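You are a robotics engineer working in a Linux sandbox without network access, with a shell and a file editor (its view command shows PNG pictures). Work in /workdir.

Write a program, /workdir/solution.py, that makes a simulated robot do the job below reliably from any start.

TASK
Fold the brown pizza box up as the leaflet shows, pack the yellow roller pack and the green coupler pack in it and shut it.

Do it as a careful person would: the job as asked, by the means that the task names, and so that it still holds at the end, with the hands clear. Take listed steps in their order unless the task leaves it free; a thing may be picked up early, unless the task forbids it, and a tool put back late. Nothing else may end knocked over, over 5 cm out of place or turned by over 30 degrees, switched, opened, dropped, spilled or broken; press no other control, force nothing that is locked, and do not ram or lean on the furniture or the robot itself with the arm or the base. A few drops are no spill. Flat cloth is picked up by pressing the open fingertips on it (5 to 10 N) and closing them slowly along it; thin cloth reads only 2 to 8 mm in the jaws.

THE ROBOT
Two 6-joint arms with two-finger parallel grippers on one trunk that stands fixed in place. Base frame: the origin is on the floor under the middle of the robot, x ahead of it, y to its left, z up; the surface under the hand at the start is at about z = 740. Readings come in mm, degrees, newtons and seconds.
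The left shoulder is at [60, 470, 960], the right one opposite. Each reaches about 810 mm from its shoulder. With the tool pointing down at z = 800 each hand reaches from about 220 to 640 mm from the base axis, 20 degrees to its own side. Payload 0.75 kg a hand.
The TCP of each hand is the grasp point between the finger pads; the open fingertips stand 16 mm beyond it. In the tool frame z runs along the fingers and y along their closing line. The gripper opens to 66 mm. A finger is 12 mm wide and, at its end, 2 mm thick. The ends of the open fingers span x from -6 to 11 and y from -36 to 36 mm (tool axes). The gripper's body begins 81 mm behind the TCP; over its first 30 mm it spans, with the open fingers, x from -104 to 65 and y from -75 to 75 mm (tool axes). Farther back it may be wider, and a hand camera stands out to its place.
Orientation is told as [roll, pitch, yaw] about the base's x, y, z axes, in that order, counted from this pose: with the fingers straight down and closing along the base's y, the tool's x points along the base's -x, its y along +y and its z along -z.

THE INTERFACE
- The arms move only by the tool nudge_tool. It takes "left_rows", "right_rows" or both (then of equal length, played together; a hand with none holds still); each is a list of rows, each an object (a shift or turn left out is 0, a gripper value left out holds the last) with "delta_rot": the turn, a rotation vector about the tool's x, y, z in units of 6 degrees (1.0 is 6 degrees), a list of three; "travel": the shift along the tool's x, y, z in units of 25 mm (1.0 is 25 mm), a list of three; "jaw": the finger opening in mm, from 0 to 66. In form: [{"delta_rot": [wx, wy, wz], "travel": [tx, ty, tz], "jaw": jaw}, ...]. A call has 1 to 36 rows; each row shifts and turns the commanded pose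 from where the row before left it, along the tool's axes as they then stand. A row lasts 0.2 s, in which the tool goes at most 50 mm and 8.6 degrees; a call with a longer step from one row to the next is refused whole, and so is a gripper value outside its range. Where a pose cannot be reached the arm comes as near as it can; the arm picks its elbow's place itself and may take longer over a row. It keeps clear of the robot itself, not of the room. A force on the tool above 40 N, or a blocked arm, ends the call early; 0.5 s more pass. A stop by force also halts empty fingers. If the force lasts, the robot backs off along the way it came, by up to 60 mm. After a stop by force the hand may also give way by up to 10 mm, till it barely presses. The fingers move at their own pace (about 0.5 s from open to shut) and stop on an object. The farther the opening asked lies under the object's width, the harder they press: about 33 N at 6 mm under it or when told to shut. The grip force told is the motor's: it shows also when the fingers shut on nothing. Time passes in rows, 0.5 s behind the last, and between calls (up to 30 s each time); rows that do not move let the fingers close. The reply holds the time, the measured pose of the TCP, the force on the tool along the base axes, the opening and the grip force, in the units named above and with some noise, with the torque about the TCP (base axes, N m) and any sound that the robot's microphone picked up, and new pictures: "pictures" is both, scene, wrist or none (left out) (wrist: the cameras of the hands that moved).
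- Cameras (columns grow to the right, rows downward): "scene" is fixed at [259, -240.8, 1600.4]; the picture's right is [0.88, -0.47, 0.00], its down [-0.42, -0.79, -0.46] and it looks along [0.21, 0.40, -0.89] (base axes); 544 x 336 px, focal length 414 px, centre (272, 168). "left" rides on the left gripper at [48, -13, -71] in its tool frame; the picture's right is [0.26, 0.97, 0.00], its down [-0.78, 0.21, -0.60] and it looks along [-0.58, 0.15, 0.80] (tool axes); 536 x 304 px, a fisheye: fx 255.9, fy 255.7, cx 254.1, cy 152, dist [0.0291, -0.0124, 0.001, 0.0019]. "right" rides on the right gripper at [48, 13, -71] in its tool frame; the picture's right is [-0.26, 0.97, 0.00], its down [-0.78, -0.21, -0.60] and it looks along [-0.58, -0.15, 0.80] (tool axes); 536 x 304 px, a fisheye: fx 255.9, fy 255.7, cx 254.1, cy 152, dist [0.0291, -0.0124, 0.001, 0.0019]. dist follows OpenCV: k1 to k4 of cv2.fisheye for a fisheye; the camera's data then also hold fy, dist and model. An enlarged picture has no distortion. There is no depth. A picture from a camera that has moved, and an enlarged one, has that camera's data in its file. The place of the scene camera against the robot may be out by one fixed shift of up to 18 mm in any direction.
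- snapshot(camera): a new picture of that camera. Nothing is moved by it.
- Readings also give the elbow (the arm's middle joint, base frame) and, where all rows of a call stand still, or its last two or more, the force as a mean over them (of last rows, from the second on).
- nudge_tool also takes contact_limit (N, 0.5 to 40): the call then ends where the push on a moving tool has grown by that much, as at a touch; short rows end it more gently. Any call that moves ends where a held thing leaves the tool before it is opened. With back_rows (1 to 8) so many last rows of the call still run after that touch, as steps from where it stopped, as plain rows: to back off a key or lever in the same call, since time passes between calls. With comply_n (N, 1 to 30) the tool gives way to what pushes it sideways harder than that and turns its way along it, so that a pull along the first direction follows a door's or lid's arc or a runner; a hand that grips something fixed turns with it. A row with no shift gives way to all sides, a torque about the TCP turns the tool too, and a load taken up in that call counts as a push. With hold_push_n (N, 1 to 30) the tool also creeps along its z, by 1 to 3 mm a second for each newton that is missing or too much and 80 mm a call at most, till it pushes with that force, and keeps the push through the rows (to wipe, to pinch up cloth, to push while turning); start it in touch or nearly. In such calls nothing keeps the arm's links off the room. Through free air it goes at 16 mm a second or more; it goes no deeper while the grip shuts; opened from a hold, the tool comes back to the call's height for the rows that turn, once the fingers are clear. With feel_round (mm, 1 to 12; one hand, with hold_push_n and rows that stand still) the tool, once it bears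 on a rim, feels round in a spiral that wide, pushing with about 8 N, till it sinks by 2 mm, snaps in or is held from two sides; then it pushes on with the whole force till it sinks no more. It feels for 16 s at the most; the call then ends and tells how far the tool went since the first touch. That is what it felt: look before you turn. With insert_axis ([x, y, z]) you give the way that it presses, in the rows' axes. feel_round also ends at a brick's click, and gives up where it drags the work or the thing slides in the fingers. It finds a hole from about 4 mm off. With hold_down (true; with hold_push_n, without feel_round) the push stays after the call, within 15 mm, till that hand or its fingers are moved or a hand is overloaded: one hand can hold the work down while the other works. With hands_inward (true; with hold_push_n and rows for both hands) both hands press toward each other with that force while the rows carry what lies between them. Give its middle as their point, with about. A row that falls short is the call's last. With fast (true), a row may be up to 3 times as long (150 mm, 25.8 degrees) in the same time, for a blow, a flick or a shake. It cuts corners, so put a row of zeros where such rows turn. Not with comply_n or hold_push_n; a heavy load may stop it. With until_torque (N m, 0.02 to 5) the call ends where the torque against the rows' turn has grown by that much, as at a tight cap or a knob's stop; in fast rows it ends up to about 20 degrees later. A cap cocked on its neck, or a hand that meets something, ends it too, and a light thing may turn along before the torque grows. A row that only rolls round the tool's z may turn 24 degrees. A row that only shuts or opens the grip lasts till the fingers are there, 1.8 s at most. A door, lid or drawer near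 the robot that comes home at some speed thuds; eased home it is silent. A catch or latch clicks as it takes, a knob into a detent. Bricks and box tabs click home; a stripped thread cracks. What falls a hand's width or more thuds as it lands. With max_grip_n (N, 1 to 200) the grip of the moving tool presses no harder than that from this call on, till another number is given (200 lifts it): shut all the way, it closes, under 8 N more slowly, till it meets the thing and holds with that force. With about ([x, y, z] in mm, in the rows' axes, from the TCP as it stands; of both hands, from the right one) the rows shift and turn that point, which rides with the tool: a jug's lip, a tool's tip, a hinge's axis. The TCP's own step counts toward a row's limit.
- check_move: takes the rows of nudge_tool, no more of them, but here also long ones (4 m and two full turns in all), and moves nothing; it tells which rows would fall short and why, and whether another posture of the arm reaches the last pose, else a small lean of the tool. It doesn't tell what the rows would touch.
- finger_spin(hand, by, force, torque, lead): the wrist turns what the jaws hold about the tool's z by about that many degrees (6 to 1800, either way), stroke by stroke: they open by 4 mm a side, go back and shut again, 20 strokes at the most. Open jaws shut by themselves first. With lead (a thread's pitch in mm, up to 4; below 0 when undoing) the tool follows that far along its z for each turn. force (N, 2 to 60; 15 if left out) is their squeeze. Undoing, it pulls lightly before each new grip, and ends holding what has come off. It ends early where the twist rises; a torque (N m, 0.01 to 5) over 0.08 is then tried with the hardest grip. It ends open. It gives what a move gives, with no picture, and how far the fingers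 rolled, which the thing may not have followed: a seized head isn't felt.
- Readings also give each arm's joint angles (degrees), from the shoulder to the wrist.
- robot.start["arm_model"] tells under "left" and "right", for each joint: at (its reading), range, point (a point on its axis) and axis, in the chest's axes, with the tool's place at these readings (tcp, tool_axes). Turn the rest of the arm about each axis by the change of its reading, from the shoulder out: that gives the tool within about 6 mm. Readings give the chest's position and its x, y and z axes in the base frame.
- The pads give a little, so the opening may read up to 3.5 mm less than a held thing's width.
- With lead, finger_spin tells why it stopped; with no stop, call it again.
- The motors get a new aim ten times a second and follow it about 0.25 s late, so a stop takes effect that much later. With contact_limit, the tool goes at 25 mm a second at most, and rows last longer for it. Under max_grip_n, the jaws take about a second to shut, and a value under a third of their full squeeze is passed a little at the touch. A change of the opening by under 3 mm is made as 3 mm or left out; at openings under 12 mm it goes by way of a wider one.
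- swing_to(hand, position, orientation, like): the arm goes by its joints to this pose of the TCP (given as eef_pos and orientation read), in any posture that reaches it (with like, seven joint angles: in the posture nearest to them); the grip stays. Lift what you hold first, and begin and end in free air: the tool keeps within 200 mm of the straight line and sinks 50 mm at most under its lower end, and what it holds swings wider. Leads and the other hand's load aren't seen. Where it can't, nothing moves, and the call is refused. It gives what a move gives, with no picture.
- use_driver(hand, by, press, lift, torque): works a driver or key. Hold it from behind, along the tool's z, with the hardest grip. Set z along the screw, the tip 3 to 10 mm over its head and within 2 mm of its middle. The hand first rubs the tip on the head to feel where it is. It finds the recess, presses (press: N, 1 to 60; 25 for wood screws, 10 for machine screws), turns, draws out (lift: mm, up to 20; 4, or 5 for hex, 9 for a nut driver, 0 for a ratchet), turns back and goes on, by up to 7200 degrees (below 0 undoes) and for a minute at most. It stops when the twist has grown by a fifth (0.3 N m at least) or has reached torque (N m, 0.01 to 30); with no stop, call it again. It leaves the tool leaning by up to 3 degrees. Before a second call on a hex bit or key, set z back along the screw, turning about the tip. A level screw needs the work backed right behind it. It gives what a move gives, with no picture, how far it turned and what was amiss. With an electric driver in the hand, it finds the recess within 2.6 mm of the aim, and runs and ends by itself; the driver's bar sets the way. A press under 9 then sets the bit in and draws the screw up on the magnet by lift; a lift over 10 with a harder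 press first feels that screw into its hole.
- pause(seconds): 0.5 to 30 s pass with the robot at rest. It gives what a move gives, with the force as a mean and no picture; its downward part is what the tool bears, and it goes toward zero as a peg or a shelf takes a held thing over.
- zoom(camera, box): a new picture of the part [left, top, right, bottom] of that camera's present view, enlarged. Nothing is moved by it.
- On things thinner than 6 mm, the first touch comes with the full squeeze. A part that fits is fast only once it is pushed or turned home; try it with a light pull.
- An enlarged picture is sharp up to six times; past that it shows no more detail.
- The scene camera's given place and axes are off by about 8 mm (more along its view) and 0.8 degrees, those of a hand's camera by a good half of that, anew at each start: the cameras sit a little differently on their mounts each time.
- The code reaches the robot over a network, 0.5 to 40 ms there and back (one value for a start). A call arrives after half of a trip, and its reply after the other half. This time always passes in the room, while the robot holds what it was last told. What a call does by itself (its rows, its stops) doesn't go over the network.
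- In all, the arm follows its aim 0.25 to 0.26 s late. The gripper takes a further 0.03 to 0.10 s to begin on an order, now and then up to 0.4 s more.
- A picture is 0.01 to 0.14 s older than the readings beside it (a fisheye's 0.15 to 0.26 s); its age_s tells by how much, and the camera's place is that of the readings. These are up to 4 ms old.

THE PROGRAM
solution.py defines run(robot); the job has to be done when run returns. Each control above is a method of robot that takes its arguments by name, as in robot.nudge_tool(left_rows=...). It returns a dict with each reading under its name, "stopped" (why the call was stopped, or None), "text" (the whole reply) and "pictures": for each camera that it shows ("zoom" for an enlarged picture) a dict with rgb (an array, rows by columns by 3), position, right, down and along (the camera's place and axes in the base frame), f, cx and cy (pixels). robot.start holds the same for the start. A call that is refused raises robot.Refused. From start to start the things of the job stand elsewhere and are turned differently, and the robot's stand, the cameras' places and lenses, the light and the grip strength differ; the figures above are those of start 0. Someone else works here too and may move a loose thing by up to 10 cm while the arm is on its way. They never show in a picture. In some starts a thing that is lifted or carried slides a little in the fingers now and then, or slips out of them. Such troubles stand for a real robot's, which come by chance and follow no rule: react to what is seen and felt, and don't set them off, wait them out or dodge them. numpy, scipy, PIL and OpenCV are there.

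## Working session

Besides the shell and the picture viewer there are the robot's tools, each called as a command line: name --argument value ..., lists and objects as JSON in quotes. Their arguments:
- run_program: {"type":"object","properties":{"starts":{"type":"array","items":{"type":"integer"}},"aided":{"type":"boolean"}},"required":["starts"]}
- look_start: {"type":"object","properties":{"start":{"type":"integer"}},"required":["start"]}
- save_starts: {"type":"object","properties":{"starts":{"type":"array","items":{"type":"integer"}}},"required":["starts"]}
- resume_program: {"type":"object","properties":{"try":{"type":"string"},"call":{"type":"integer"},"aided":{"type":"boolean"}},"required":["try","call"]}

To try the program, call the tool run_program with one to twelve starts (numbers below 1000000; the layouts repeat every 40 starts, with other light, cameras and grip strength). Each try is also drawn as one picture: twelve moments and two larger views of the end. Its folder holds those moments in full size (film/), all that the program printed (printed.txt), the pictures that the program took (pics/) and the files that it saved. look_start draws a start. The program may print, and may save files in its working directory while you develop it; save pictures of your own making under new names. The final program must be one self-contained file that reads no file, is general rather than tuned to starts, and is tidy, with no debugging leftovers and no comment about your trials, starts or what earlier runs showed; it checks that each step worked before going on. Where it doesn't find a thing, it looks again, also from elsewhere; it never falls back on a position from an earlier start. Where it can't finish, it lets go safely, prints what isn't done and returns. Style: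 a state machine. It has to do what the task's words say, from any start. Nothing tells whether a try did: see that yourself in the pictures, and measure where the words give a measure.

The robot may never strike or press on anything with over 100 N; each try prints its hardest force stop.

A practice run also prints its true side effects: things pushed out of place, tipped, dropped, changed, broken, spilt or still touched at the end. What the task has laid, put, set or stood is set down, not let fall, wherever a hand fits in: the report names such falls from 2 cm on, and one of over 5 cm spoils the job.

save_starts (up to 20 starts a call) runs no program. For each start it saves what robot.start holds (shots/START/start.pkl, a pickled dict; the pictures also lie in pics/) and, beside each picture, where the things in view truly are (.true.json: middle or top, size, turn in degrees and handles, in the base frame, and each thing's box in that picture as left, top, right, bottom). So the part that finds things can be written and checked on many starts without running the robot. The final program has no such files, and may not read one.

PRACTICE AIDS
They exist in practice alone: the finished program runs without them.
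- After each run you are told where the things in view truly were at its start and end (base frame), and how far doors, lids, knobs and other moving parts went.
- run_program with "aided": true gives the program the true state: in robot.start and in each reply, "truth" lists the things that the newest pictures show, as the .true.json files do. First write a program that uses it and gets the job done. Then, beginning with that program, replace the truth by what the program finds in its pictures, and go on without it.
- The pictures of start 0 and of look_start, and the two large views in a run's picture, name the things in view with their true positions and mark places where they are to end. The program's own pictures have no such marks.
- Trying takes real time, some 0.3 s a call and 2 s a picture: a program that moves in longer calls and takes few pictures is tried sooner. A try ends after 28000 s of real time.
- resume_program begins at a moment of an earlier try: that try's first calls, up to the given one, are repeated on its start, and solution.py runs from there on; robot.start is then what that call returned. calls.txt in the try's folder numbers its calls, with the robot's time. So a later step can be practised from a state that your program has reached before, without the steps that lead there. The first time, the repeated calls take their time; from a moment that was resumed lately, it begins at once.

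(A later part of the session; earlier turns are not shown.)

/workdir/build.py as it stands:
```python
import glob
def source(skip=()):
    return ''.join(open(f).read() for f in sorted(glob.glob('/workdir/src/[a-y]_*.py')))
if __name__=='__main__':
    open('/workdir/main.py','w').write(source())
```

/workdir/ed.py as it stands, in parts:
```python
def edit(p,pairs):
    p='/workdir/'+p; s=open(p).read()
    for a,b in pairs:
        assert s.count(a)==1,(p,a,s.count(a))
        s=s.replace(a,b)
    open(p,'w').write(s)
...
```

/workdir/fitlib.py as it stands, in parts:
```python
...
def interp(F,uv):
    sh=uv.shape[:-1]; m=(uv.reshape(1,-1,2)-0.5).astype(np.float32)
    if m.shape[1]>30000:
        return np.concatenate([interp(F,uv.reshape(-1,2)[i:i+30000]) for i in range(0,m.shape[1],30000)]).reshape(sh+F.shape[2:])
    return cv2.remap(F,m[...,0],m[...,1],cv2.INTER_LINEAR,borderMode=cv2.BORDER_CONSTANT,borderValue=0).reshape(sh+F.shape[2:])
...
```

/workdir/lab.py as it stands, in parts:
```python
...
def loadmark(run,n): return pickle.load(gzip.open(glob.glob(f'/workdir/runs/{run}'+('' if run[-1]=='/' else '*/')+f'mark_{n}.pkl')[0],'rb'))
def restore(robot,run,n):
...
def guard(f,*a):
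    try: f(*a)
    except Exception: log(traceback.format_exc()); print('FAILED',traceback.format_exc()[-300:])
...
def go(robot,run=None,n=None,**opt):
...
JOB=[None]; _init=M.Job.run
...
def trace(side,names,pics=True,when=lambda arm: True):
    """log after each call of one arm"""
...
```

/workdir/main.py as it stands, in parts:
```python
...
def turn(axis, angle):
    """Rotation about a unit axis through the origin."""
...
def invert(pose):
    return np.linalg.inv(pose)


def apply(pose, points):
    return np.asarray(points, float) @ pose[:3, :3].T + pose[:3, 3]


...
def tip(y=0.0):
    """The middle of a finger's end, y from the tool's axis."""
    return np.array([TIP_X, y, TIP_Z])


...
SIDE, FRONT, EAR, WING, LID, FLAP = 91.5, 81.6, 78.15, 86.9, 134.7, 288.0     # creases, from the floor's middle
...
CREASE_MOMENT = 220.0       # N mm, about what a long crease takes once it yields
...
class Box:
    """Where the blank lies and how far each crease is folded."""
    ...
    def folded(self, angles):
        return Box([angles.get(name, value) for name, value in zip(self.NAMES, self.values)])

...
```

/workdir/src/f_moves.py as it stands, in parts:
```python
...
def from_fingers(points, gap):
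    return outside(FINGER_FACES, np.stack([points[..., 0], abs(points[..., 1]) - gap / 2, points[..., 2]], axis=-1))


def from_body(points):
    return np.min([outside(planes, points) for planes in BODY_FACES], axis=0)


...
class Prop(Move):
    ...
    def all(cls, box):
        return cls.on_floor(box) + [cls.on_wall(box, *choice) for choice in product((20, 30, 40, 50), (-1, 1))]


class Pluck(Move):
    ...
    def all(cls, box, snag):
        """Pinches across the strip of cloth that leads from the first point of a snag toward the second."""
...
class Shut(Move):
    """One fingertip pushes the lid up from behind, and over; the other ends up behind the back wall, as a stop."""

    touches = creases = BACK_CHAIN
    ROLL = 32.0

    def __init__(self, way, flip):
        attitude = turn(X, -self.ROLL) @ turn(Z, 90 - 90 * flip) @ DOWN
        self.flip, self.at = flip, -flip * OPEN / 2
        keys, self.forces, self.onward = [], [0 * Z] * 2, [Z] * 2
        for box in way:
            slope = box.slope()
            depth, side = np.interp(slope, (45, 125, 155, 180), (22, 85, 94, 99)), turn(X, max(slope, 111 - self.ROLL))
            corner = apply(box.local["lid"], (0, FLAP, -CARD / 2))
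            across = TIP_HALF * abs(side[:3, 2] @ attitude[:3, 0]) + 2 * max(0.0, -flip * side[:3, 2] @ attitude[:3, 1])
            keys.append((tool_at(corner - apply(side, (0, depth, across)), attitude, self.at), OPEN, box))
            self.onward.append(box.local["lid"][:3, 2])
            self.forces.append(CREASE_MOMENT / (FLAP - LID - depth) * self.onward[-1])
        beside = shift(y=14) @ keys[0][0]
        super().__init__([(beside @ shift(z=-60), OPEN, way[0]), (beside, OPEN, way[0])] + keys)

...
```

```bash
cd /workdir; cp -r src src_ctx17a; python3 - <<'E'
from ed import edit
edit('src/f_moves.py',[
('''    """One fingertip pushes the lid up from behind, and over; the other ends up behind the back wall, as a stop."""
''','''    """One fingertip pushes the lid up from behind, and over; the other ends up behind the back wall, as a stop.

    The wings pass the back ears only with the back wall upright, so the push goes near the lid's crease till it is.
    """
'''),
('''            depth, side = np.interp(slope, (45, 125, 155, 180), (22, 85, 94, 99)), turn(X, max(slope, 111 - self.ROLL))
''','''            depth = np.interp(slope, (45, 80, 92, 112, 138, 155, 180), (22, 55, 122, 108, 89, 94, 99))
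            side = turn(X, max(slope, 111 - self.ROLL))
'''),
('''            self.forces.append(CREASE_MOMENT / (FLAP - LID - depth) * self.onward[-1])
''','''            self.forces.append(CREASE_MOMENT / max(54, FLAP - LID - depth) * self.onward[-1])
'''),
])
E
python3 build.py; cat > solution.py <<'E'
import sys; sys.path.insert(0,'/workdir')
from lab import *
def run(robot):
    job=restore(robot,'102_start83/',890); JOB[0]=job; OPT.update(override=False,verbose=False)
    trace('left',['back','lid','flap','far back ear','near back ear','far wing','near wing'],when=lambda a: True)
    guard(job.shut_lid)
E
python3 - <<'E'
import sys; sys.path.insert(0,'/workdir')
from lab import *
b=loadmark('102_start83/',890)['job'].box; b=Box(b.values)
for bb in (b,b.folded({'back':45,'lid':17}),b.folded({'back':50,'lid':50})):
  for m in Shut.all(bb):
    print(m.crowding, m.later[0].crowding)
  for p,g,x in m.keys: print(round(x['back']),round(x['lid']),apply(p,tip(m.at)).round(), round(min(from_body(apply(invert(p),x.cloud)))), round(min(from_fingers(apply(invert(p),x.cloud),g)),1),end=' | ')
  print()
E
```

```text
0.0 0.0
0.0 0.0
30 22 [  0. 264. 171.] 94 40.7 | 30 22 [  0. 232. 120.] 48 14.4 | 30 22 [  0. 218. 120.] 38 0.6 | 35 22 [  0. 204. 127.] 38 0.6 | 40 22 [  0. 189. 133.] 36 0.5 | 45 22 [  0. 173. 137.] 34 0.4 | 50 22 [  0. 156. 141.] 32 0.3 | 55 22 [  0. 139. 142.] 28 0.2 | 60 22 [  0. 123. 132.] 30 1.6 | 65 22 [  0. 110. 107.] 26 2.1 | 70 22 [  0. 102.  83.] 32 2.2 | 75 22 [ 0. 94. 88.] 36 1.4 | 80 22 [ 0. 85. 92.] 41 3.4 | 85 22 [ 0. 76. 95.] 45 2.1 | 90 22 [ 0. 67. 98.] 48 2.3 | 90 27 [ 0. 62. 99.] 51 3.5 | 90 31 [  0.  57. 100.] 53 1.6 | 90 35 [  0.  52. 101.] 57 2.3 | 90 39 [  0.  46. 101.] 60 3.2 | 90 44 [  0.  41. 100.] 64 1.4 | 90 48 [ 0. 35. 99.] 67 2.0 |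 
0.0 0.0
0.0 0.0
45 17 [  0. 233. 187.] 93 37.2 | 45 17 [  0. 201. 136.] 45 14.3 | 45 17 [  0. 187. 136.] 36 0.5 | 48 17 [  0. 175. 139.] 35 0.4 | 52 18 [  0. 163. 142.] 33 0.4 | 55 18 [  0. 151. 143.] 31 0.3 | 59 18 [  0. 134. 144.] 28 0.2 | 64 19 [  0. 119. 131.] 29 1.8 | 68 20 [  0. 107. 106.] 28 2.3 | 72 20 [ 0. 99. 84.] 32 2.2 | 77 20 [ 0. 92. 88.] 36 1.4 | 81 21 [ 0. 84. 92.] 41 3.4 | 86 22 [ 0. 76. 95.] 45 2.2 | 90 22 [ 0. 67. 98.] 48 2.2 | 90 26 [ 0. 62. 99.] 51 3.6 | 90 31 [  0.  57. 100.] 53 1.7 | 90 35 [  0.  52. 101.] 57 2.3 | 90 39 [  0.  47. 101.] 60 3.2 | 90 44 [  0.  41. 100.] 64 1.4 | 90 48 [ 0. 35. 99.] 67 2.0 | 
0.0 0.0
0.0 0.0
50 50 [  0. 158. 130.] 79 49.5 | 50 50 [  0. 126.  79.] 49 14.6 | 50 50 [  0. 112.  79.] 39 2.4 | 55 50 [  0. 104.  85.] 44 2.8 | 60 50 [ 0. 96. 90.] 46 1.3 | 65 50 [ 0. 86. 94.] 49 3.4 | 70 50 [ 0. 76. 97.] 53 2.0 | 75 50 [ 0. 66. 99.] 57 2.3 | 80 50 [  0.  55. 100.] 60 3.2 | 85 50 [  0.  44. 100.] 64 1.6 | 90 50 [ 0. 34. 97.] 69 1.8 | 
```

resume_program --try "102_start83" --call 890 --aided true

```text
start 83: the program ran to its end; ended at 1590 s after 82 calls; force stops 0; side effects: none; picture: runs/104_start83/film.png
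truly, at the start (base frame, mm): brown pizza box middle [411.0, 91.0, 741.0], turned 18.0 degrees; yellow roller pack middle [291.0, -223.0, 757.0], turned -97.0 degrees; brown pizza box inside top [410.0, 92.0, 743.0], turned 18.0 degrees; green coupler pack middle [400.0, -237.0, 757.0], turned -97.0 degrees; brown pizza box left side middle [298.0, 55.0, 741.0], turned to 0.0 degrees (shut 90.0, open 0.0); brown pizza box left back ear middle [266.0, 157.0, 741.0], turned to 0.0 degrees (shut 90.0, open 0.0); brown pizza box left front ear middle [331.0, -48.0, 741.0], turned to -0.0 degrees (shut 90.0, open 0.0); brown pizza box back wall middle [378.0, 194.0, 741.0], turned to -0.0 degrees (shut 90.0, open 0.0); brown pizza box front wall middle [444.0, -12.0, 741.0], turned to -0.0 degrees (shut 90.0, open 0.0); small plywood board middle [345.0, -230.0, 744.0], turned -97.0 degrees; brown pizza box wall top middle [453.0, -41.0, 741.0], turned to -0.0 degrees (shut 90.0, open 0.0); brown pizza box inner wall middle [462.0, -69.0, 741.0], turned to -0.0 degrees (shut 90.0, open 0.0); brown pizza box right side middle [524.0, 127.0, 741.0], turned to 0.0 degrees (shut 90.0, open 0.0); brown pizza box left lid wing middle [243.0, 262.0, 741.0], turned to 0.0 degrees (shut 90.0, open 0.0); brown pizza box right back ear middle [491.0, 229.0, 741.0], turned to 0.0 degrees (shut 90.0, open 0.0); brown pizza box lid middle [346.0, 292.0, 741.0], turned to 0.0 degrees (shut 90.0, open 0.0)
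truly, at the end (base frame, mm): brown pizza box middle [314.0, 44.0, 741.0], turned -1.0 degrees; yellow roller pack middle [280.0, 49.0, 751.0], turned -91.0 degrees; brown pizza box inside top [314.0, 46.0, 743.0], turned -1.0 degrees; green coupler pack middle [347.0, 47.0, 751.0], turned -92.0 degrees; small plywood board middle [345.0, -230.0, 744.0], turned -97.0 degrees; brown pizza box wall top middle [313.0, -35.0, 795.0], turned to 89.6 degrees (shut 90.0, open 0.0); cross coupler middle [545.0, -385.0, 753.0], turned -45.0 degrees; brown pizza box front wall middle [312.0, -38.0, 768.0], turned to 89.5 degrees (shut 90.0, open 0.0); brown pizza box inner wall middle [313.0, -31.0, 768.0], turned to 89.6 degrees (shut 90.0, open 0.0); brown pizza box lid flap middle [313.0, -26.0, 766.0], turned to 85.1 degrees (shut 90.0, open 0.0); teal gear motor middle [545.0, -486.0, 758.0], turned -90.0 degrees; brown pizza box lid middle [314.0, 51.0, 791.0], turned to 94.7 degrees (shut 90.0, open 0.0); brown pizza box right back ear middle [377.0, 121.0, 767.0], turned to 89.5 degrees (shut 90.0, open 0.0); brown pizza box back wall middle [315.0, 126.0, 768.0], turned to 87.8 degrees (shut 90.0, open 0.0); brown pizza box right side middle [405.0, 42.0, 768.0], turned to 91.2 degrees (shut 90.0, open 0.0); brown pizza box right lid wing middle [401.0, 47.0, 771.0], turned to 89.9 degrees (shut 90.0, open 0.0)
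truly, parts that move: brown pizza box left side turns from 90 (shut) to 0 (open) degrees: 0 at the start, 0 to 91.4 on the way, 91.4 at the end; brown pizza box left back ear turns from 90 (shut) to 0 (open) degrees: 0 at the start, 0 to 93.7 on the way, 89.5 at the end; brown pizza box left front ear turns from 90 (shut) to 0 (open) degrees: -0 at the start, -0 to 89.8 on the way, 89.8 at the end; brown pizza box back wall turns from 90 (shut) to 0 (open) degrees: -0 at the start, -0 to 90.5 on the way, 87.8 at the end; brown pizza box front wall turns from 90 (shut) to 0 (open) degrees: -0 at the start, -0 to 90.5 on the way, 89.5 at the end; brown pizza box wall top turns from 90 (shut) to 0 (open) degrees: -0 at the start, -0 to 89.7 on the way, 89.6 at the end; brown pizza box inner wall turns from 90 (shut) to 0 (open) degrees: -0 at the start, -0 to 89.6 on the way, 89.6 at the end; brown pizza box right side turns from 90 (shut) to 0 (open) degrees: 0 at the start, 0 to 91.2 on the way, 91.2 at the end
```

```bash
cd /workdir; grep " T " runs/104_start83/log.txt | cut -c1-200; tail -2 runs/104_start83/log.txt | cut -c1-200
```

```text
   T 902 12 tip [  1.9 294.2 158.1] z [ 0.1 -5.3 -8.5] lag [-1.9 -2.4 -4.5] g 65.8 F [1.7 1.4 3.5] back=25 lid=22 flap=62 FBE=89 NBE=94 FWg=90 NWg=94
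   T 904 5 tip [  1.7 262.  102.9] z [ 0.  -5.3 -8.5] lag [-1.7 -2.  -0.3] g 65.8 F [2.3 1.  4.8] back=25? lid=22 flap=62 FBE=89 NBE=94 FWg=90 NWg=94
   T 906 1 tip [  1.8 259.8 103.4] z [ 0.  -5.3 -8.5] lag [-1.8  0.2 -0.8] g 65.8 F [ 7.6  0.3 -2.6] back=25? lid=23 flap=62 FBE=89 NBE=94 FWg=90 NWg=94
   T 908 10 tip [ -1.3 197.  122.7] z [ 0.  -5.3 -8.5] lag [ 1.3  3.8 -2.8] g 65.8 F [-6.7  2.8  1.1] back=39 lid=32 flap=62 FBE=89 NBE=94 FWg=90 NWg=94
   T 910 13 tip [ -2.4 135.6  90.6] z [-0.  -5.3 -8.5] lag [ 2.4  2.3 -1.3] g 65.8 F [-5.1  5.5  3.1] back=53 lid=46 flap=62 FBE=89 NBE=94 FWg=90 NWg=94
   T 912 10 tip [ -0.3 103.4  77.3] z [ 0.  -5.3 -8.5] lag [0.3 1.  0.6] g 65.8 F [-8.   6.1  1.4] back=74 lid=46 flap=62 FBE=89 NBE=94 FWg=90 NWg=94
   T 914 5 tip [-2.2 80.7 80.5] z [-0.1 -5.3 -8.5] lag [ 2.2 -0.8  2.8] g 65.8 F [-5.3  7.1  2.2] back=85 lid=46 flap=62 FBE=89 NBE=94 FWg=90 NWg=94
   T 916 3 tip [-0.4 63.5 80.5] z [-0.1 -5.3 -8.5] lag [ 0.4 -0.4  1. ] g 65.8 F [-6.1  6.7  2. ] back=90 lid=48 flap=62 FBE=90 NBE=94 FWg=90 NWg=94
   T 918 3 tip [-0.1 63.1 80.6] z [-0.1 -5.3 -8.5] lag [ 0.1 -0.1  0.9] g 65.8 F [-6.2  6.2  2.8] back=90 lid=48 flap=62 FBE=90 NBE=94 FWg=90 NWg=94
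   T 925 2 tip [-0.5 58.8 77.2] z [ 0.  -5.3 -8.5] lag [0.5 2.2 0.3] g 65.9 F [-2.1  4.4  4.1] back=90 lid=52 flap=62 FBE=90 NBE=94 FWg=90 NWg=94
   T 927 2 tip [-1.2 55.6 69.4] z [ 0.  -5.3 -8.5] lag [1.2 2.3 0. ] g 65.9 F [-4.9  5.   4.9] back=90 lid=60 flap=62 FBE=90 NBE=94 FWg=90 NWg=94
   T 929 2 tip [-1.5 53.4 62.3] z [ 0.  -5.3 -8.5] lag [ 1.5  2.5 -0.8] g 65.9 F [-3.8  4.1  6.2] back=90 lid=67 flap=62 FBE=90 NBE=94 FWg=90 NWg=94
   T 931 3 tip [-1.5 53.2 61.8] z [ 0.  -5.3 -8.5] lag [ 1.5  2.8 -0.3] g 65.9 F [-3.1  4.1  6.2] back=90 lid=67 flap=62 FBE=90 NBE=94 FWg=90 NWg=94
   T 935 2 tip [ 1.3 55.2 55.4] z [ 0.  -5.3 -8.5] lag [-1.3 -0.1  2.1] g 65.8 F [-4.1  6.8  6.1] back=87 lid=78 flap=105 FBE=90 NBE=94 FWg=90 NWg=94
   T 938 2 tip [ 1.8 55.8 50.6] z [ 0.  -5.3 -8.5] lag [-1.8 -1.2  2.8] g 65.9 F [-2.4  3.8  6.3] back=87 lid=83 flap=95 FBE=90 NBE=90 FWg=90 NWg=94
   T 940 2 tip [ 2.3 55.1 48.2] z [ 0.  -5.3 -8.5] lag [-2.3 -0.7  1.2] g 65.9 F [0.7 2.  8.3] back=87 lid=85 flap=92 FBE=90 NBE=90 FWg=90 NWg=94
   T 942 3 tip [ 2.2 55.1 47.6] z [ 0.1 -5.3 -8.5] lag [-2.2 -0.7  1.7] g 65.9 F [1.8 2.1 6.1] back=87 lid=86 flap=92 FBE=90 NBE=90 FWg=90 NWg=94
   T 946 2 tip [ 1.9 54.8 45.6] z [ 0.1 -5.3 -8.5] lag [-1.9 -0.3  0.5] g 65.9 F [2.1 0.2 6.6] back=87 lid=88 flap=91 FBE=90 NBE=90 FWg=90 NWg=94
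   T 948 2 tip [ 0.3 56.2 38.1] z [ 0.  -5.3 -8.5] lag [-0.3 -1.1  1.4] g 65.9 F [ 2.9 -0.5  7.9] back=88 lid=95 flap=85 FBE=90 NBE=90 FWg=90 NWg=94
   T 950 3 tip [ 0.1 56.2 37.9] z [ 0.  -5.3 -8.5] lag [-0.1 -1.1  1.6] g 65.9 F [-0.6  2.   7.3] back=88 lid=95 flap=85 FBE=90 NBE=90 FWg=90 NWg=94
   T 952 3 tip [ 0.1 56.4 37.9] z [ 0.  -5.3 -8.5] lag [-0.1 -1.3  1.6] g 65.9 F [-1.4  2.2  6.2] back=88 lid=95 flap=85 FBE=90 NBE=90 FWg=90 NWg=94
   T 954 3 tip [ 0.4 56.  38. ] z [ 0.1 -5.3 -8.5] lag [-0.4 -0.8  1.6] g 65.9 F [-0.7  2.9  6.2] back=88 lid=94 flap=85 FBE=90 NBE=90 FWg=90 NWg=94
   T 956 1 tip [ 0.2 56.1 37.6] z [ 0.  -5.3 -8.5] lag [-0.2 -1.   1.9] g 65.9 F [-3.2  3.1  4.7] back=88 lid=94 flap=85 FBE=90 NBE=90 FWg=90 NWg=94
   T 958 1 tip [ 0.1 60.  43.1] z [ 0.  -5.3 -8.5] lag [-0.1  1.1  0.4] g 65.8 F [ 5.9 -5.9 -4.2] back=88 lid=95 flap=85 FBE=90 NBE=90 FWg=90 NWg=94
   T 960 1 tip [ 0.3 60.2 43.2] z [ 0.  -5.3 -8.5] lag [-0.3  1.   0.3] g 65.8 F [ 6.1 -6.2 -5.5] back=88 lid=95 flap=85 FBE=90 NBE=90 FWg=90 NWg=94
   T 962 7 tip [ -0.2  90.3 104.5] z [ 0.1 -5.3 -8.5] lag [ 0.2  2.6 -0.1] g 65.8 F [ 7.6 -6.4 -5.6] back=88 lid=95 flap=85 FBE=90 NBE=90 FWg=90 NWg=94
   T 964 13 tip [ 53.9 287.9 351.6] z [ 0.2 -8.8 -4.7] lag [2.  2.4 0.7] g 65.8 F [-1.1 -1.5 -4.7] back=88 lid=95 flap=85 FBE=90 NBE=90 FWg=90 NWg=94
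   T 964 13 tip [ 53.9 287.9 351.6] z [ 0.2 -8.8 -4.7] lag [2.  2.4 0.7] g 65.8 F [-1.1 -1.5 -4.7] back=88 lid=95 flap=85 FBE=90 NBE=90 FWg=90 NWg=94
  972 look [319.   44.7  -0.7] err [5.4 1.  0.3] fit  back=88 lid=109 flap=87 | back=88 lid=95 flap=85
```

```bash
cd /workdir; cat > solution.py <<'E'
import sys; sys.path.insert(0,'/workdir')
from lab import *
def run(robot): go(robot,'098_start83/',443,verbose=False,override=False)
E
```

```text
(no output)
```

resume_program --try "098_start83" --call 443 --aided true

```text
start 83: the program ran to its end; ended at 1390 s after 378 calls; force stops 0; side effects: none; picture: runs/105_start83/film.png
truly, at the start (base frame, mm): brown pizza box middle [411.0, 91.0, 741.0], turned 18.0 degrees; yellow roller pack middle [291.0, -223.0, 757.0], turned -97.0 degrees; brown pizza box inside top [410.0, 92.0, 743.0], turned 18.0 degrees; green coupler pack middle [400.0, -237.0, 757.0], turned -97.0 degrees; brown pizza box left side middle [298.0, 55.0, 741.0], turned to 0.0 degrees (shut 90.0, open 0.0); brown pizza box left back ear middle [266.0, 157.0, 741.0], turned to 0.0 degrees (shut 90.0, open 0.0); brown pizza box left front ear middle [331.0, -48.0, 741.0], turned to -0.0 degrees (shut 90.0, open 0.0); brown pizza box back wall middle [378.0, 194.0, 741.0], turned to -0.0 degrees (shut 90.0, open 0.0); brown pizza box front wall middle [444.0, -12.0, 741.0], turned to -0.0 degrees (shut 90.0, open 0.0); small plywood board middle [345.0, -230.0, 744.0], turned -97.0 degrees; brown pizza box wall top middle [453.0, -41.0, 741.0], turned to -0.0 degrees (shut 90.0, open 0.0); brown pizza box inner wall middle [462.0, -69.0, 741.0], turned to -0.0 degrees (shut 90.0, open 0.0); brown pizza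 box right side middle [524.0, 127.0, 741.0], turned to 0.0 degrees (shut 90.0, open 0.0); brown pizza box left lid wing middle [243.0, 262.0, 741.0], turned to 0.0 degrees (shut 90.0, open 0.0); brown pizza box right back ear middle [491.0, 229.0, 741.0], turned to 0.0 degrees (shut 90.0, open 0.0); brown pizza box lid middle [346.0, 292.0, 741.0], turned to 0.0 degrees (shut 90.0, open 0.0)
truly, at the end (base frame, mm): brown pizza box middle [382.0, 65.0, 742.0], turned 0.0 degrees; yellow roller pack middle [291.0, -223.0, 757.0], turned -97.0 degrees; brown pizza box inside top [382.0, 66.0, 743.0], turned 0.0 degrees; green coupler pack middle [400.0, -237.0, 757.0], turned -97.0 degrees; brown pizza box lid flap middle [384.0, 339.0, 847.0], turned to 1.3 degrees (shut 90.0, open 0.0); small plywood board middle [345.0, -230.0, 744.0], turned -97.0 degrees; brown pizza box lid middle [384.0, 261.0, 787.0], turned to 36.7 degrees (shut 90.0, open 0.0); brown pizza box left lid wing middle [276.0, 264.0, 789.0], turned to 0.1 degrees (shut 90.0, open 0.0); cross coupler middle [545.0, -385.0, 753.0], turned -45.0 degrees; brown pizza box wall top middle [382.0, -14.0, 795.0], turned to 86.3 degrees (shut 90.0, open 0.0); brown pizza box right lid wing middle [491.0, 263.0, 789.0], turned to 0.0 degrees (shut 90.0, open 0.0); brown pizza box front wall middle [382.0, -17.0, 768.0], turned to 89.5 degrees (shut 90.0, open 0.0); brown pizza box inner wall middle [382.0, -10.0, 769.0], turned to 93.0 degrees (shut 90.0, open 0.0); teal gear motor middle [545.0, -486.0, 758.0], turned -90.0 degrees; brown pizza box left back ear middle [321.0, 141.0, 767.0], turned to 95.0 degrees (shut 90.0, open 0.0); brown pizza box back wall middle [383.0, 173.0, 742.0], turned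 to -0.0 degrees (shut 90.0, open 0.0)
truly, parts that move: brown pizza box left side turns from 90 (shut) to 0 (open) degrees: 0 at the start, 0 to 91.5 on the way, 91.4 at the end; brown pizza box left back ear turns from 90 (shut) to 0 (open) degrees: 0 at the start, 0 to 159.5 on the way, 95 at the end; brown pizza box left front ear turns from 90 (shut) to 0 (open) degrees: -0 at the start, -0 to 90.9 on the way, 89.6 at the end; brown pizza box back wall turns from 90 (shut) to 0 (open) degrees: -0 at the start, -1.5 to 12 on the way, -0 at the end; brown pizza box front wall turns from 90 (shut) to 0 (open) degrees: -0 at the start, -0 to 90.6 on the way, 89.5 at the end; brown pizza box wall top turns from 90 (shut) to 0 (open) degrees: -0 at the start, -0 to 90.2 on the way, 86.3 at the end; brown pizza box inner wall turns from 90 (shut) to 0 (open) degrees: -0 at the start, -0 to 93 on the way, 93 at the end; brown pizza box right side turns from 90 (shut) to 0 (open) degrees: 0 at the start, 0 to 91.5 on the way, 91.4 at the end
While folding the lid's wings and flap: stopped in row 14 (left hand): the arm was blocked; the commanded pose is now the measured one
Not done: folding the lid's wings and flap, packing the packs, shutting the lid
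```

```bash
cd /workdir; cut -c1-200 runs/105_start83/log.txt | grep -v "^plan\|pressed\|look.*fit  $" | head -90; echo ======; grep -n "==" runs/098_start83/log.txt | head -20 | cut -c1-100
```

```text
== 443 raise_lid t 751 0
     458 down l e [-2  1  0] g 65.8 F 16 0.1 held [ 0.   0.3 -0.1] -0.0
     460 rock l e [1 3 1] g 65.9 F 21 held [ 0.6  1.4 -0.3] -0.3
     462 up l e [5 0 0] g 65.9 F 13 held [ 0.4  1.4 -0.4] -0.1
  492 look [366.2  58.9   0.6] err [4.7 1.6 0.6] fit  back=-1 lid=24 flap=1 | back=-0? lid=24 flap=1
== 492 refold_ear t 834 85
     507 gripped l e [ 0  1 -3] g 1.9 F 3 held [0.  0.2 0. ] -0.0
     509 dwelt l e [ 8  3 -1] g 2.2 F 9 held [0.1 0.9 0.2] 0.0
  522 look [367.   61.9   0.3] err [5.  1.1 0.3] fit  NBE=100 | NBE=93
== 522 refold_ear t 882 135
     538 gripped l e [3 1 0] g 1.8 F 10 held [ 0.   0.  -0.1] 0.1
     540 dwelt l e [-4  0 -3] g 4.2 F 2 held [ 8.4 -6.5 -0.2] -0.3
  553 look [368.4  62.4   1.9] err [4.7 1.  0.2] fit  FBE=106 | FBE=89
== 553 raise_lid t 936 185
  592 look [368.6  64.6   1.8] err [4.9 1.3 0. ] fit  back=-1 lid=32 flap=2 | back=-0 lid=31 flap=1
== 592 refold_ear t 1005 246
     607 gripped l e [ 2 -1  0] g 1.8 F 8 held [0.1 0.2 0. ] 0.1
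     609 dwelt l e [9 0 1] g 2.2 F 5 held [-0.4  0.8  0.1] 0.1
  622 look [368.6  65.4   1.8] err [ 5.1  1.1 -0.2] fit  NBE=102 | NBE=93
== 622 refold_ear t 1061 298
     636 gripped l e [-3 -1 -3] g 1.9 F 8 held [ 0.2 -0.  -0.2] 0.2
  ! 637 nudge_tool stopped in row 14 (left hand): the arm was blocked; the commanded pose is now the measured one
  649 look [385.   57.7   0.4] err [5.  1.4 0.4] fit  FBE=88 | FBE=89
TROUBLE stopped in row 14 (left hand): the arm was blocked; the commanded pose is now the measured one
== 652 raise_lid t 1105 338
  692 look [385.6  59.8   0.4] err [4.6 1.5 0.4] fit  back=-0 lid=34 flap=2 | back=-0? lid=34 flap=1
== 692 refold_ear t 1173 396
     706 gripped l e [-1  2  0] g 1.9 F 1 held [ 0.3  0.5 -0.1] -0.1
     708 dwelt l e [5 3 1] g 2.1 F 10 held [0.2 0.6 0. ] -0.2
  721 look [386.8  62.1   0.6] err [4.3 1.3 0.6] fit  NBE=104 | NBE=95
== 721 refold_ear t 1220 438
     737 gripped l e [1 1 4] g 1.9 F 8 held [ 0.   0.1 -0. ] 0.2
     739 dwelt l e [-1  2  6] g 1.9 F 10 held [ 0.6 -0.3 -0.4] 0.3
  753 look [388.1  63.6   0.1] err [5.1 1.3 0.1] fit  FBE=105 | FBE=95?
== 753 raise_lid t 1268 486
  792 look [388.4  64.7  -0. ] err [ 4.4  1.4 -0. ] fit  back=-1 lid=37 flap=2 | back=-0 lid=37 flap=1
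== 792 refold_ear t 1334 550
     806 gripped l e [ 1 -1 -1] g 1.8 F 8 held [ 0.   0.2 -0.1] -0.1
     808 dwelt l e [8 2 0] g 2.6 F 8 held [-1.8  1.6  0. ] -0.1
  821 look [387.4  65.9  -0.2] err [5.1 1.2 0.1] fit  NBE=103 | NBE=95
END 821 front=90 top=86 inner=93 lid=37 FW=91? FFE=90 FBE=95? NW=91? NFE=90 NBE=95 t 1390 606
======
1:== 0 prepare t 0 0
3:== 75 raise_wall FW NW t 112 117
12:== 118 raise_wall FW t 187 189
21:== 160 fold_ear FFE FBE NFE NBE t 260 275
29:== 190 fold_ear FFE FBE NBE t 318 340
37:== 219 fold_ear FFE NBE t 373 407
51:== 269 fold_ear NBE t 474 499
65:== 314 raise_front t 552 575
80:== 376 curl_front t 655 681
92:== 427 seat_tabs t 723 759
98:== 443 raise_lid t 751 782
107:== 490 refold_ear t 838 872
115:== 519 refold_ear t 886 926
123:== 548 raise_lid t 938 984
129:== 588 refold_ear t 1013 1057
137:== 617 refold_ear t 1068 1114
147:== 649 raise_lid t 1114 1167
153:== 687 refold_ear t 1189 1242
161:== 716 refold_ear t 1236 1297
169:== 745 raise_lid t 1281 1348
```

View /workdir/runs/105_start83/film.png

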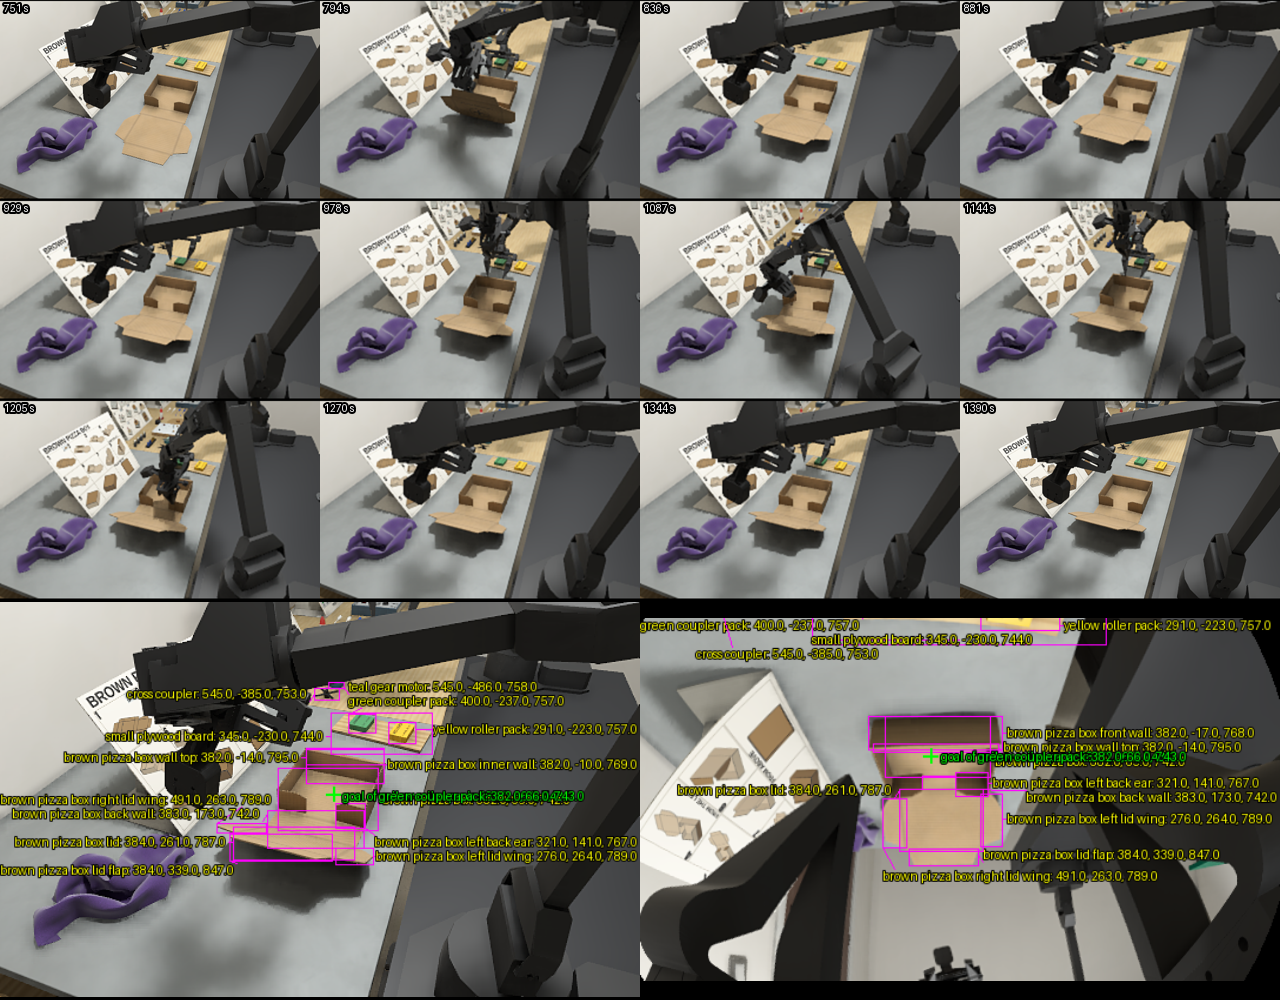

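```bash
cd /workdir; sed -n 98,130p runs/098_start83/log.txt | cut -c1-200; for r in 099 100 101; do echo $r; cat runs/${r}_start83/solution.py | tail -4; grep " T " runs/${r}_start83/log.txt | cut -c1-190 | head -24; done
cat > solution.py <<'E'
import sys; sys.path.insert(0,'/workdir')
from lab import *
def run(robot):
    job=restore(robot,'098_start83/',443); JOB[0]=job; OPT.update(override=False,verbose=False)
    trace('left',['back','lid','flap','far back ear','near back ear'],when=lambda a: a.holder is not None)
    guard(job.raise_lid)
E
```

```text
== 443 raise_lid t 751 782
plan 7.4 [365.3  58.    0.6] left Lift back,lid,flap tip[  6 308   5] z[  0  -1 -10] y[-2 10 -1] crowd 0.0 hold  tip[  0 -74  60] z[ 0  5 -9] y[10  0  0]
  446 look [365.8  58.4   0.7] fit  
     451 pressed r e [ 2 -6  0] g 65.8 F 22 -0.2 F [-5.1 -7.4 20.2] K [-4.8 -8.5 14.3] sag [-3.6 -4.  11.2]
  453 look [365.8  58.1   0.6] fit  
     457 down l e [-3  0  0] g 65.8 F 18 0.0 held [ 0.2  0.3 -0.2] 0.3
     459 rock l e [0 6 0] g 66.1 F 28 held [0.8 4.2 0.3] -1.0
     461 up l e [ 1  3 -1] g 65.9 F 12 held [0.9 4.2 0.4] -1.1
  490 look [366.7  60.5  -0. ] fit  back=8 lid=18 flap=2
== 490 refold_ear t 838 872
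plan 7.0 [366.7  60.5  -0. ] left Carry NBE tip[-48  72  34] z[  0   0 -10] y[ 1 10  0] crowd 0.0 hold  tip[  0 -75  62] z[ 0  8 -6] y[-10   0   0]
  493 look [367.   61.4   0.1] fit  
     498 pressed r e [ 4 -7 -1] g 65.8 F 19 -1.9 F [-1.  -3.2 19. ] K [-1.9 -3.8 12.7] sag [-2.1 -2.  11.7]
  500 look [367.   61.5   0.1] fit  
     504 gripped l e [ 0  0 -1] g 1.8 F 3 held [ 0.3  0.1 -0.1] -0.2
     506 dwelt l e [5 2 0] g 2.2 F 11 held [ 0.5 -0.   0. ] -0.3
  519 look [365.5  63.1  -0.3] fit  NBE=101
== 519 refold_ear t 886 926
plan 2.0 [365.5  63.1  -0.3] left Carry FBE tip[48 78 34] z[ -3   0 -10] y[ 0 10  0] crowd 0.0 hold  tip[  0 -74  59] z[ 0  3 -9] y[10  0  0]
  522 look [365.8  63.8  -0.2] fit  
     527 pressed r e [ 3 -4  0] g 65.8 F 18 0.5 F [-4.2 -5.3 17.1] K [ 1.4 -0.7 11.2] sag [-4.4 -5.6 10.8]
  529 look [365.9  63.8  -0.1] fit  
     533 gripped l e [-2  1 -3] g 1.8 F 3 held [ 0.2 -0.1 -0.3] 0.3
     535 dwelt l e [-10   1  -6] g 3.8 F 5 held [ 4.5 -3.1 -0.4] 0.1
  548 look [367.   63.9   1.1] fit  FBE=106
== 548 raise_lid t 938 984
plan 2.9 [367.   63.9   1.1] left Lift back,lid,flap tip[  0 286  99] z[ 0 -3 -9] y[ 0  9 -3] crowd 0.0 hold  tip[  0 -74  60] z[ 0  5 -9] y[10  0  0]
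  551 look [367.2  64.7   1.2] fit  
     556 pressed r e [ 1 -6  0] g 65.8 F 20 -0.3 F [-0.9 -3.8 20.1] K [ -7.7 -11.5  14.2] sag [-3.7 -4.2 11.1]
  558 look [367.3  64.7   1.2] fit  
  588 look [367.9  67.    1.2] fit  back=8 lid=19 flap=2
== 588 refold_ear t 1013 1057
plan 11.1 [367.9  67.    1.2] left Carry NBE tip[-48  70  34] z[  3   0 -10] y[ 2 10  0] crowd 0.0 hold  tip[  0 -75  61] z[ 0  6 -8] y[10  0  0]
099
    show('start')
    job.raise_lid(); show('raised')
    for _ in range(2):
        job.refold_ear(); show('refolded')
100
    OPT.update(override=False)
    show('start')
    trace('left',['back','lid','far back ear','near back ear','far wall','near wall'],when=lambda a: a.holder is not None)
    job.raise_lid(); show('raised')
   T 567 10 tip [  0.9 297.7 159.3] z [ 0.  -3.4 -9.4] lag [-0.9 -1.6 -0.6] g 65.8 F [1.8 0.3 3.9] back=9 lid=19 FBE=89 NBE=94 FW=91 NW=91
   T 569 5 tip [ -2.2 285.9 101.4] z [-0.  -3.4 -9.4] lag [ 2.2  0.2 -2.7] g 65.8 F [3.  0.4 4.4] back=9 lid=19 FBE=89 NBE=94 FW=91 NW=91
   T 571 1 tip [ -1.7 285.3  98.4] z [-0.1 -3.4 -9.4] lag [1.7 0.8 0.3] g 65.8 F [-6.2  1.5  1.9] back=9 lid=19 FBE=89 NBE=94 FW=91 NW=91
   T 573 8 tip [  0.9 261.  124.2] z [ 0.  -3.6 -9.3] lag [-0.9  3.7 -0.6] g 57.0 F [-0.  -0.2 -6.3] back=12 lid=24 FBE=89 NBE=94 FW=91 NW=91
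   T 575 8 tip [  0.6 241.4 160.2] z [ 0.  -3.4 -9.4] lag [-0.6 -0.8  1.1] g 50.9 F [ 0.1  0.1 -7.9] back=18 lid=29 FBE=89 NBE=94 FW=91 NW=91
   T 577 8 tip [  0.8 207.1 194.4] z [ 0.  -3.4 -9.4] lag [-0.8  0.4  0.2] g 42.1 F [-3.8  2.5 -4.5] back=24 lid=36 FBE=89 NBE=94 FW=91 NW=91
   T 579 8 tip [  0.5 170.6 216.2] z [-0.  -3.4 -9.4] lag [-0.5 -1.1  2.8] g 33.3 F [-7.7  5.  -3.4] back=30 lid=42 FBE=89 NBE=94 FW=91 NW=91
   T 581 10 tip [  1.8 125.8 231.5] z [-0.1 -3.4 -9.4] lag [-1.8 -0.1  3.5] g 30.2 F [-7.2  4.6 -2.8] back=36 lid=49 FBE=89 NBE=94 FW=91 NW=91
   T 583 12 tip [  1.7  76.6 239.1] z [-0.  -3.4 -9.4] lag [-1.7  1.7  3. ] g 30.2 F [-7.4  7.5 -3.4] back=43 lid=55 FBE=89 NBE=94 FW=91 NW=91 tilt=1
   T 585 12 tip [ -0.3  29.6 236.8] z [-0.1 -3.5 -9.4] lag [0.3 0.8 2.6] g 30.2 F [-7.6  7.8 -2.7] back=10 lid=19 FBE=89 NBE=94 FW=91 NW=91
   T 587 10 tip [ -0.   -9.3 222.8] z [-0.  -3.4 -9.4] lag [0.  0.3 5.3] g 30.2 F [-7.1  8.  -1.3] back=10 lid=19 FBE=89 NBE=94 FW=91 NW=91
   T 589 8 tip [  2.2 -37.9 207. ] z [-0.  -3.4 -9.4] lag [-2.2 -0.8  4.2] g 30.2 F [-7.  10.1 -2.1] back=10 lid=19 FBE=89 NBE=94 FW=91 NW=91
   T 591 3 tip [  2.3 -38.6 206.8] z [-0.  -3.4 -9.4] lag [-2.3 -0.1  4.4] g 30.2 F [-6.3  9.7 -0.7] back=10 lid=19 FBE=89 NBE=94 FW=91 NW=91
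   T 593 3 tip [  2.2 -38.9 207.2] z [-0.  -3.4 -9.4] lag [-2.2  0.2  3.9] g 30.2 F [-7.1  7.9 -1.7] back=10 lid=19 FBE=89 NBE=94 FW=91 NW=91
   T 595 3 tip [  4.1 -37.6 206.7] z [ 0.  -3.3 -9.4] lag [-4.1 -1.1  4.5] g 30.2 F [-5.8  9.  -3.2] back=10 lid=19 FBE=89 NBE=94 FW=91 NW=91
   T 597 3 tip [  4.2 -37.7 206.8] z [ 0.1 -3.3 -9.4] lag [-4.2 -1.   4.3] g 30.2 F [-5.6  6.6 -1.5] back=10 lid=19 FBE=89 NBE=94 FW=91 NW=91
   T 599 3 tip [  4.3 -37.8 206.9] z [ 0.1 -3.3 -9.4] lag [-4.3 -0.9  4.2] g 30.2 F [-5.7  6.5 -1.1] back=10 lid=19 FBE=89 NBE=94 FW=91 NW=91
   T 601 35 tip [  1.7 187.6 209.7] z [ 0.1 -3.5 -9.4] lag [-1.7  0.9 -1.5] g 37.1 F [ 9.5 -5.   0. ] back=10 lid=19 FBE=89 NBE=94 FW=91 NW=91
   T 603 4 tip [  0.4 204.  252.3] z [ 0.1 -3.4 -9.4] lag [-0.4 -1.6 -1.4] g 37.1 F [-0.3 -1.1 -6.2] back=10 lid=19 FBE=89 NBE=94 FW=91 NW=91
101
    OPT.update(override=False)
    show('start')
    trace('left',['back','lid','far back ear','near back ear','far wall','near wall'],when=lambda a: a.holder is not None)
    job.raise_lid(); show('raised')
   T 567 10 tip [  0.3 295.  156.9] z [-0.  -3.3 -9.4] lag [-0.3 -0.1 -0.7] g 65.8 F [ 3.1 -0.3  2.4] back=9 lid=19 FBE=89 NBE=94 FW=91 NW=91
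   T 569 5 tip [ -2.2 283.9  98.2] z [-0.  -3.4 -9.4] lag [ 2.2  1.1 -2. ] g 65.8 F [2.3 0.1 4.6] back=9 lid=19 FBE=89 NBE=94 FW=91 NW=91
   T 571 1 tip [ -1.7 284.6  95.7] z [-0.  -3.4 -9.4] lag [1.7 0.4 0.5] g 65.8 F [-6.   1.6  3.1] back=9 lid=19 FBE=89 NBE=94 FW=91 NW=91
   T 573 8 tip [  0.9 256.9 119.1] z [ 0.1 -3.5 -9.4] lag [-0.9  3.1 -0.3] g 62.9 F [-0.7  0.1 -7.2] back=12 lid=24 FBE=89 NBE=94 FW=91 NW=91
   T 575 8 tip [  0.1 231.6 151.6] z [ 0.  -3.5 -9.4] lag [-0.1  0.1  1. ] g 59.8 F [ 0.5  0.3 -6.7] back=18 lid=29 FBE=89 NBE=94 FW=91 NW=91
   T 577 9 tip [  1.  194.6 181.8] z [ 0.  -3.4 -9.4] lag [-1.  -0.4  0.2] g 54.1 F [-8.4  4.  -2.5] back=24 lid=37 FBE=89 NBE=94 FW=91 NW=91
   T 579 9 tip [  1.3 155.  199.8] z [-0.  -3.4 -9.4] lag [-1.3 -1.   2.1] g 51.0 F [-7.7  4.7 -2.5] back=29 lid=44 FBE=89 NBE=94 FW=91 NW=91
   T 581 8 tip [  1.1 114.1 211.4] z [-0.1 -3.4 -9.4] lag [-1.1 -0.6  3.3] g 51.0 F [-6.4  5.6 -3.6] back=37 lid=49 FBE=89 NBE=94 FW=91 NW=91
   T 583 8 tip [  2.1  71.5 218.6] z [-0.1 -3.4 -9.4] lag [-2.1 -0.6  3. ] g 51.0 F [-7.   7.6 -2.7] back=44 lid=55 FBE=89 NBE=94 FW=91 NW=91
   T 585 8 tip [  1.9  28.  217. ] z [-0.  -3.5 -9.4] lag [-1.9 -0.2  2.8] g 51.0 F [-8.5  8.6 -2.1] back=51 lid=60 FBE=89 NBE=94 FW=91 NW=91
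   T 587 8 tip [  2.8  -8.  207.9] z [-0.1 -3.4 -9.4] lag [-2.8  0.7  2.4] g 51.0 F [-5.9  8.4 -1.3] back=59 lid=64 FBE=89 NBE=94 FW=91 NW=91
   T 589 8 tip [  2.9 -33.2 190.8] z [ 0.  -3.4 -9.4] lag [-2.9 -0.1  4.9] g 51.0 F [-6.8 10.  -0.5] back=60 lid=72 FBE=89 NBE=94 FW=91 NW=91
   T 591 3 tip [  3.  -34.  190.6] z [ 0.1 -3.5 -9.4] lag [-3.   0.6  5. ] g 51.0 F [-0.9  2.2  0.9] back=60 lid=72 FBE=89 NBE=94 FW=91 NW=91
   T 593 3 tip [  2.5 -33.5 190.7] z [ 0.  -3.4 -9.4] lag [-2.5  0.2  5. ] g 51.0 F [-6.5  7.  -1.5] back=60 lid=72 FBE=89 NBE=94 FW=91 NW=91
   T 595 3 tip [  2.5 -33.  190.5] z [ 0.  -3.4 -9.4] lag [-2.5 -0.3  5.1] g 51.0 F [-7.2  8.8 -2.1] back=60 lid=72 FBE=89 NBE=94 FW=91 NW=91
   T 597 3 tip [  2.5 -33.  190.6] z [ 0.  -3.4 -9.4] lag [-2.5 -0.3  5. ] g 51.0 F [-6.1  8.2 -2.2] back=60 lid=72 FBE=89 NBE=94 FW=91 NW=91
   T 599 3 tip [  2.6 -33.1 190.7] z [ 0.  -3.4 -9.4] lag [-2.6 -0.2  4.9] g 51.0 F [-7.   7.2 -1.5] back=60 lid=72 FBE=89 NBE=94 FW=91 NW=91
   T 601 23 tip [  1.1 170.9 195. ] z [ 0.1 -3.5 -9.4] lag [-1.1  2.3 -1.3] g 54.1 F [ 9.5 -5.2  1. ] back=29 lid=39 FBE=89 NBE=94 FW=91 NW=91
   T 603 4 tip [  0.1 188.  236.6] z [ 0.  -3.4 -9.4] lag [-0.1 -0.8 -0.1] g 54.1 F [ 1.2 -0.  -6. ] back=28 lid=38 FBE=89 NBE=94 FW=91 NW=91
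```

resume_program --try "098_start83" --call 443 --aided true

```text
start 83: the program ran to its end; ended at 837 s after 76 calls; force stops 0; side effects: none; picture: runs/106_start83/film.png
truly, at the start (base frame, mm): brown pizza box middle [411.0, 91.0, 741.0], turned 18.0 degrees; yellow roller pack middle [291.0, -223.0, 757.0], turned -97.0 degrees; brown pizza box inside top [410.0, 92.0, 743.0], turned 18.0 degrees; green coupler pack middle [400.0, -237.0, 757.0], turned -97.0 degrees; brown pizza box left side middle [298.0, 55.0, 741.0], turned to 0.0 degrees (shut 90.0, open 0.0); brown pizza box left back ear middle [266.0, 157.0, 741.0], turned to 0.0 degrees (shut 90.0, open 0.0); brown pizza box left front ear middle [331.0, -48.0, 741.0], turned to -0.0 degrees (shut 90.0, open 0.0); brown pizza box back wall middle [378.0, 194.0, 741.0], turned to -0.0 degrees (shut 90.0, open 0.0); brown pizza box front wall middle [444.0, -12.0, 741.0], turned to -0.0 degrees (shut 90.0, open 0.0); small plywood board middle [345.0, -230.0, 744.0], turned -97.0 degrees; brown pizza box wall top middle [453.0, -41.0, 741.0], turned to -0.0 degrees (shut 90.0, open 0.0); brown pizza box inner wall middle [462.0, -69.0, 741.0], turned to -0.0 degrees (shut 90.0, open 0.0); brown pizza box right side middle [524.0, 127.0, 741.0], turned to 0.0 degrees (shut 90.0, open 0.0); brown pizza box left lid wing middle [243.0, 262.0, 741.0], turned to 0.0 degrees (shut 90.0, open 0.0); brown pizza box right back ear middle [491.0, 229.0, 741.0], turned to 0.0 degrees (shut 90.0, open 0.0); brown pizza box lid middle [346.0, 292.0, 741.0], turned to 0.0 degrees (shut 90.0, open 0.0)
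truly, at the end (base frame, mm): brown pizza box middle [362.0, 61.0, 742.0], turned 0.0 degrees; yellow roller pack middle [291.0, -223.0, 757.0], turned -97.0 degrees; brown pizza box inside top [361.0, 63.0, 743.0], turned 0.0 degrees; green coupler pack middle [400.0, -237.0, 757.0], turned -97.0 degrees; brown pizza box lid flap middle [359.0, 347.0, 829.0], turned to 1.2 degrees (shut 90.0, open 0.0); small plywood board middle [345.0, -230.0, 744.0], turned -97.0 degrees; brown pizza box lid middle [360.0, 262.0, 780.0], turned to 29.8 degrees (shut 90.0, open 0.0); brown pizza box wall top middle [362.0, -18.0, 795.0], turned to 90.0 degrees (shut 90.0, open 0.0); brown pizza box right lid wing middle [467.0, 266.0, 781.0], turned to 0.0 degrees (shut 90.0, open 0.0); cross coupler middle [545.0, -385.0, 753.0], turned -45.0 degrees; brown pizza box left lid wing middle [252.0, 264.0, 781.0], turned to 0.1 degrees (shut 90.0, open 0.0); brown pizza box front wall middle [362.0, -21.0, 768.0], turned to 89.5 degrees (shut 90.0, open 0.0); brown pizza box inner wall middle [362.0, -14.0, 768.0], turned to 89.3 degrees (shut 90.0, open 0.0); teal gear motor middle [545.0, -486.0, 758.0], turned -90.0 degrees; brown pizza box right back ear middle [423.0, 141.0, 768.0], turned to 88.5 degrees (shut 90.0, open 0.0); brown pizza box left back ear middle [299.0, 137.0, 768.0], turned to 92.4 degrees (shut 90.0, open 0.0)
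truly, parts that move: brown pizza box left side turns from 90 (shut) to 0 (open) degrees: 0 at the start, 0 to 90 on the way, 90 at the end; brown pizza box left back ear turns from 90 (shut) to 0 (open) degrees: 0 at the start, 0 to 92.5 on the way, 92.4 at the end; brown pizza box left front ear turns from 90 (shut) to 0 (open) degrees: -0 at the start, -0 to 90 on the way, 89.6 at the end; brown pizza box back wall turns from 90 (shut) to 0 (open) degrees: -0 at the start, -0.3 to 5.5 on the way, -0 at the end; brown pizza box front wall turns from 90 (shut) to 0 (open) degrees: -0 at the start, -0 to 90.5 on the way, 89.5 at the end; brown pizza box wall top turns from 90 (shut) to 0 (open) degrees: -0 at the start, -0 to 90 on the way, 90 at the end; brown pizza box inner wall turns from 90 (shut) to 0 (open) degrees: -0 at the start, -0 to 89.3 on the way, 89.3 at the end; brown pizza box right side turns from 90 (shut) to 0 (open) degrees: 0 at the start, 0 to 89.3 on the way, 89.3 at the end
```

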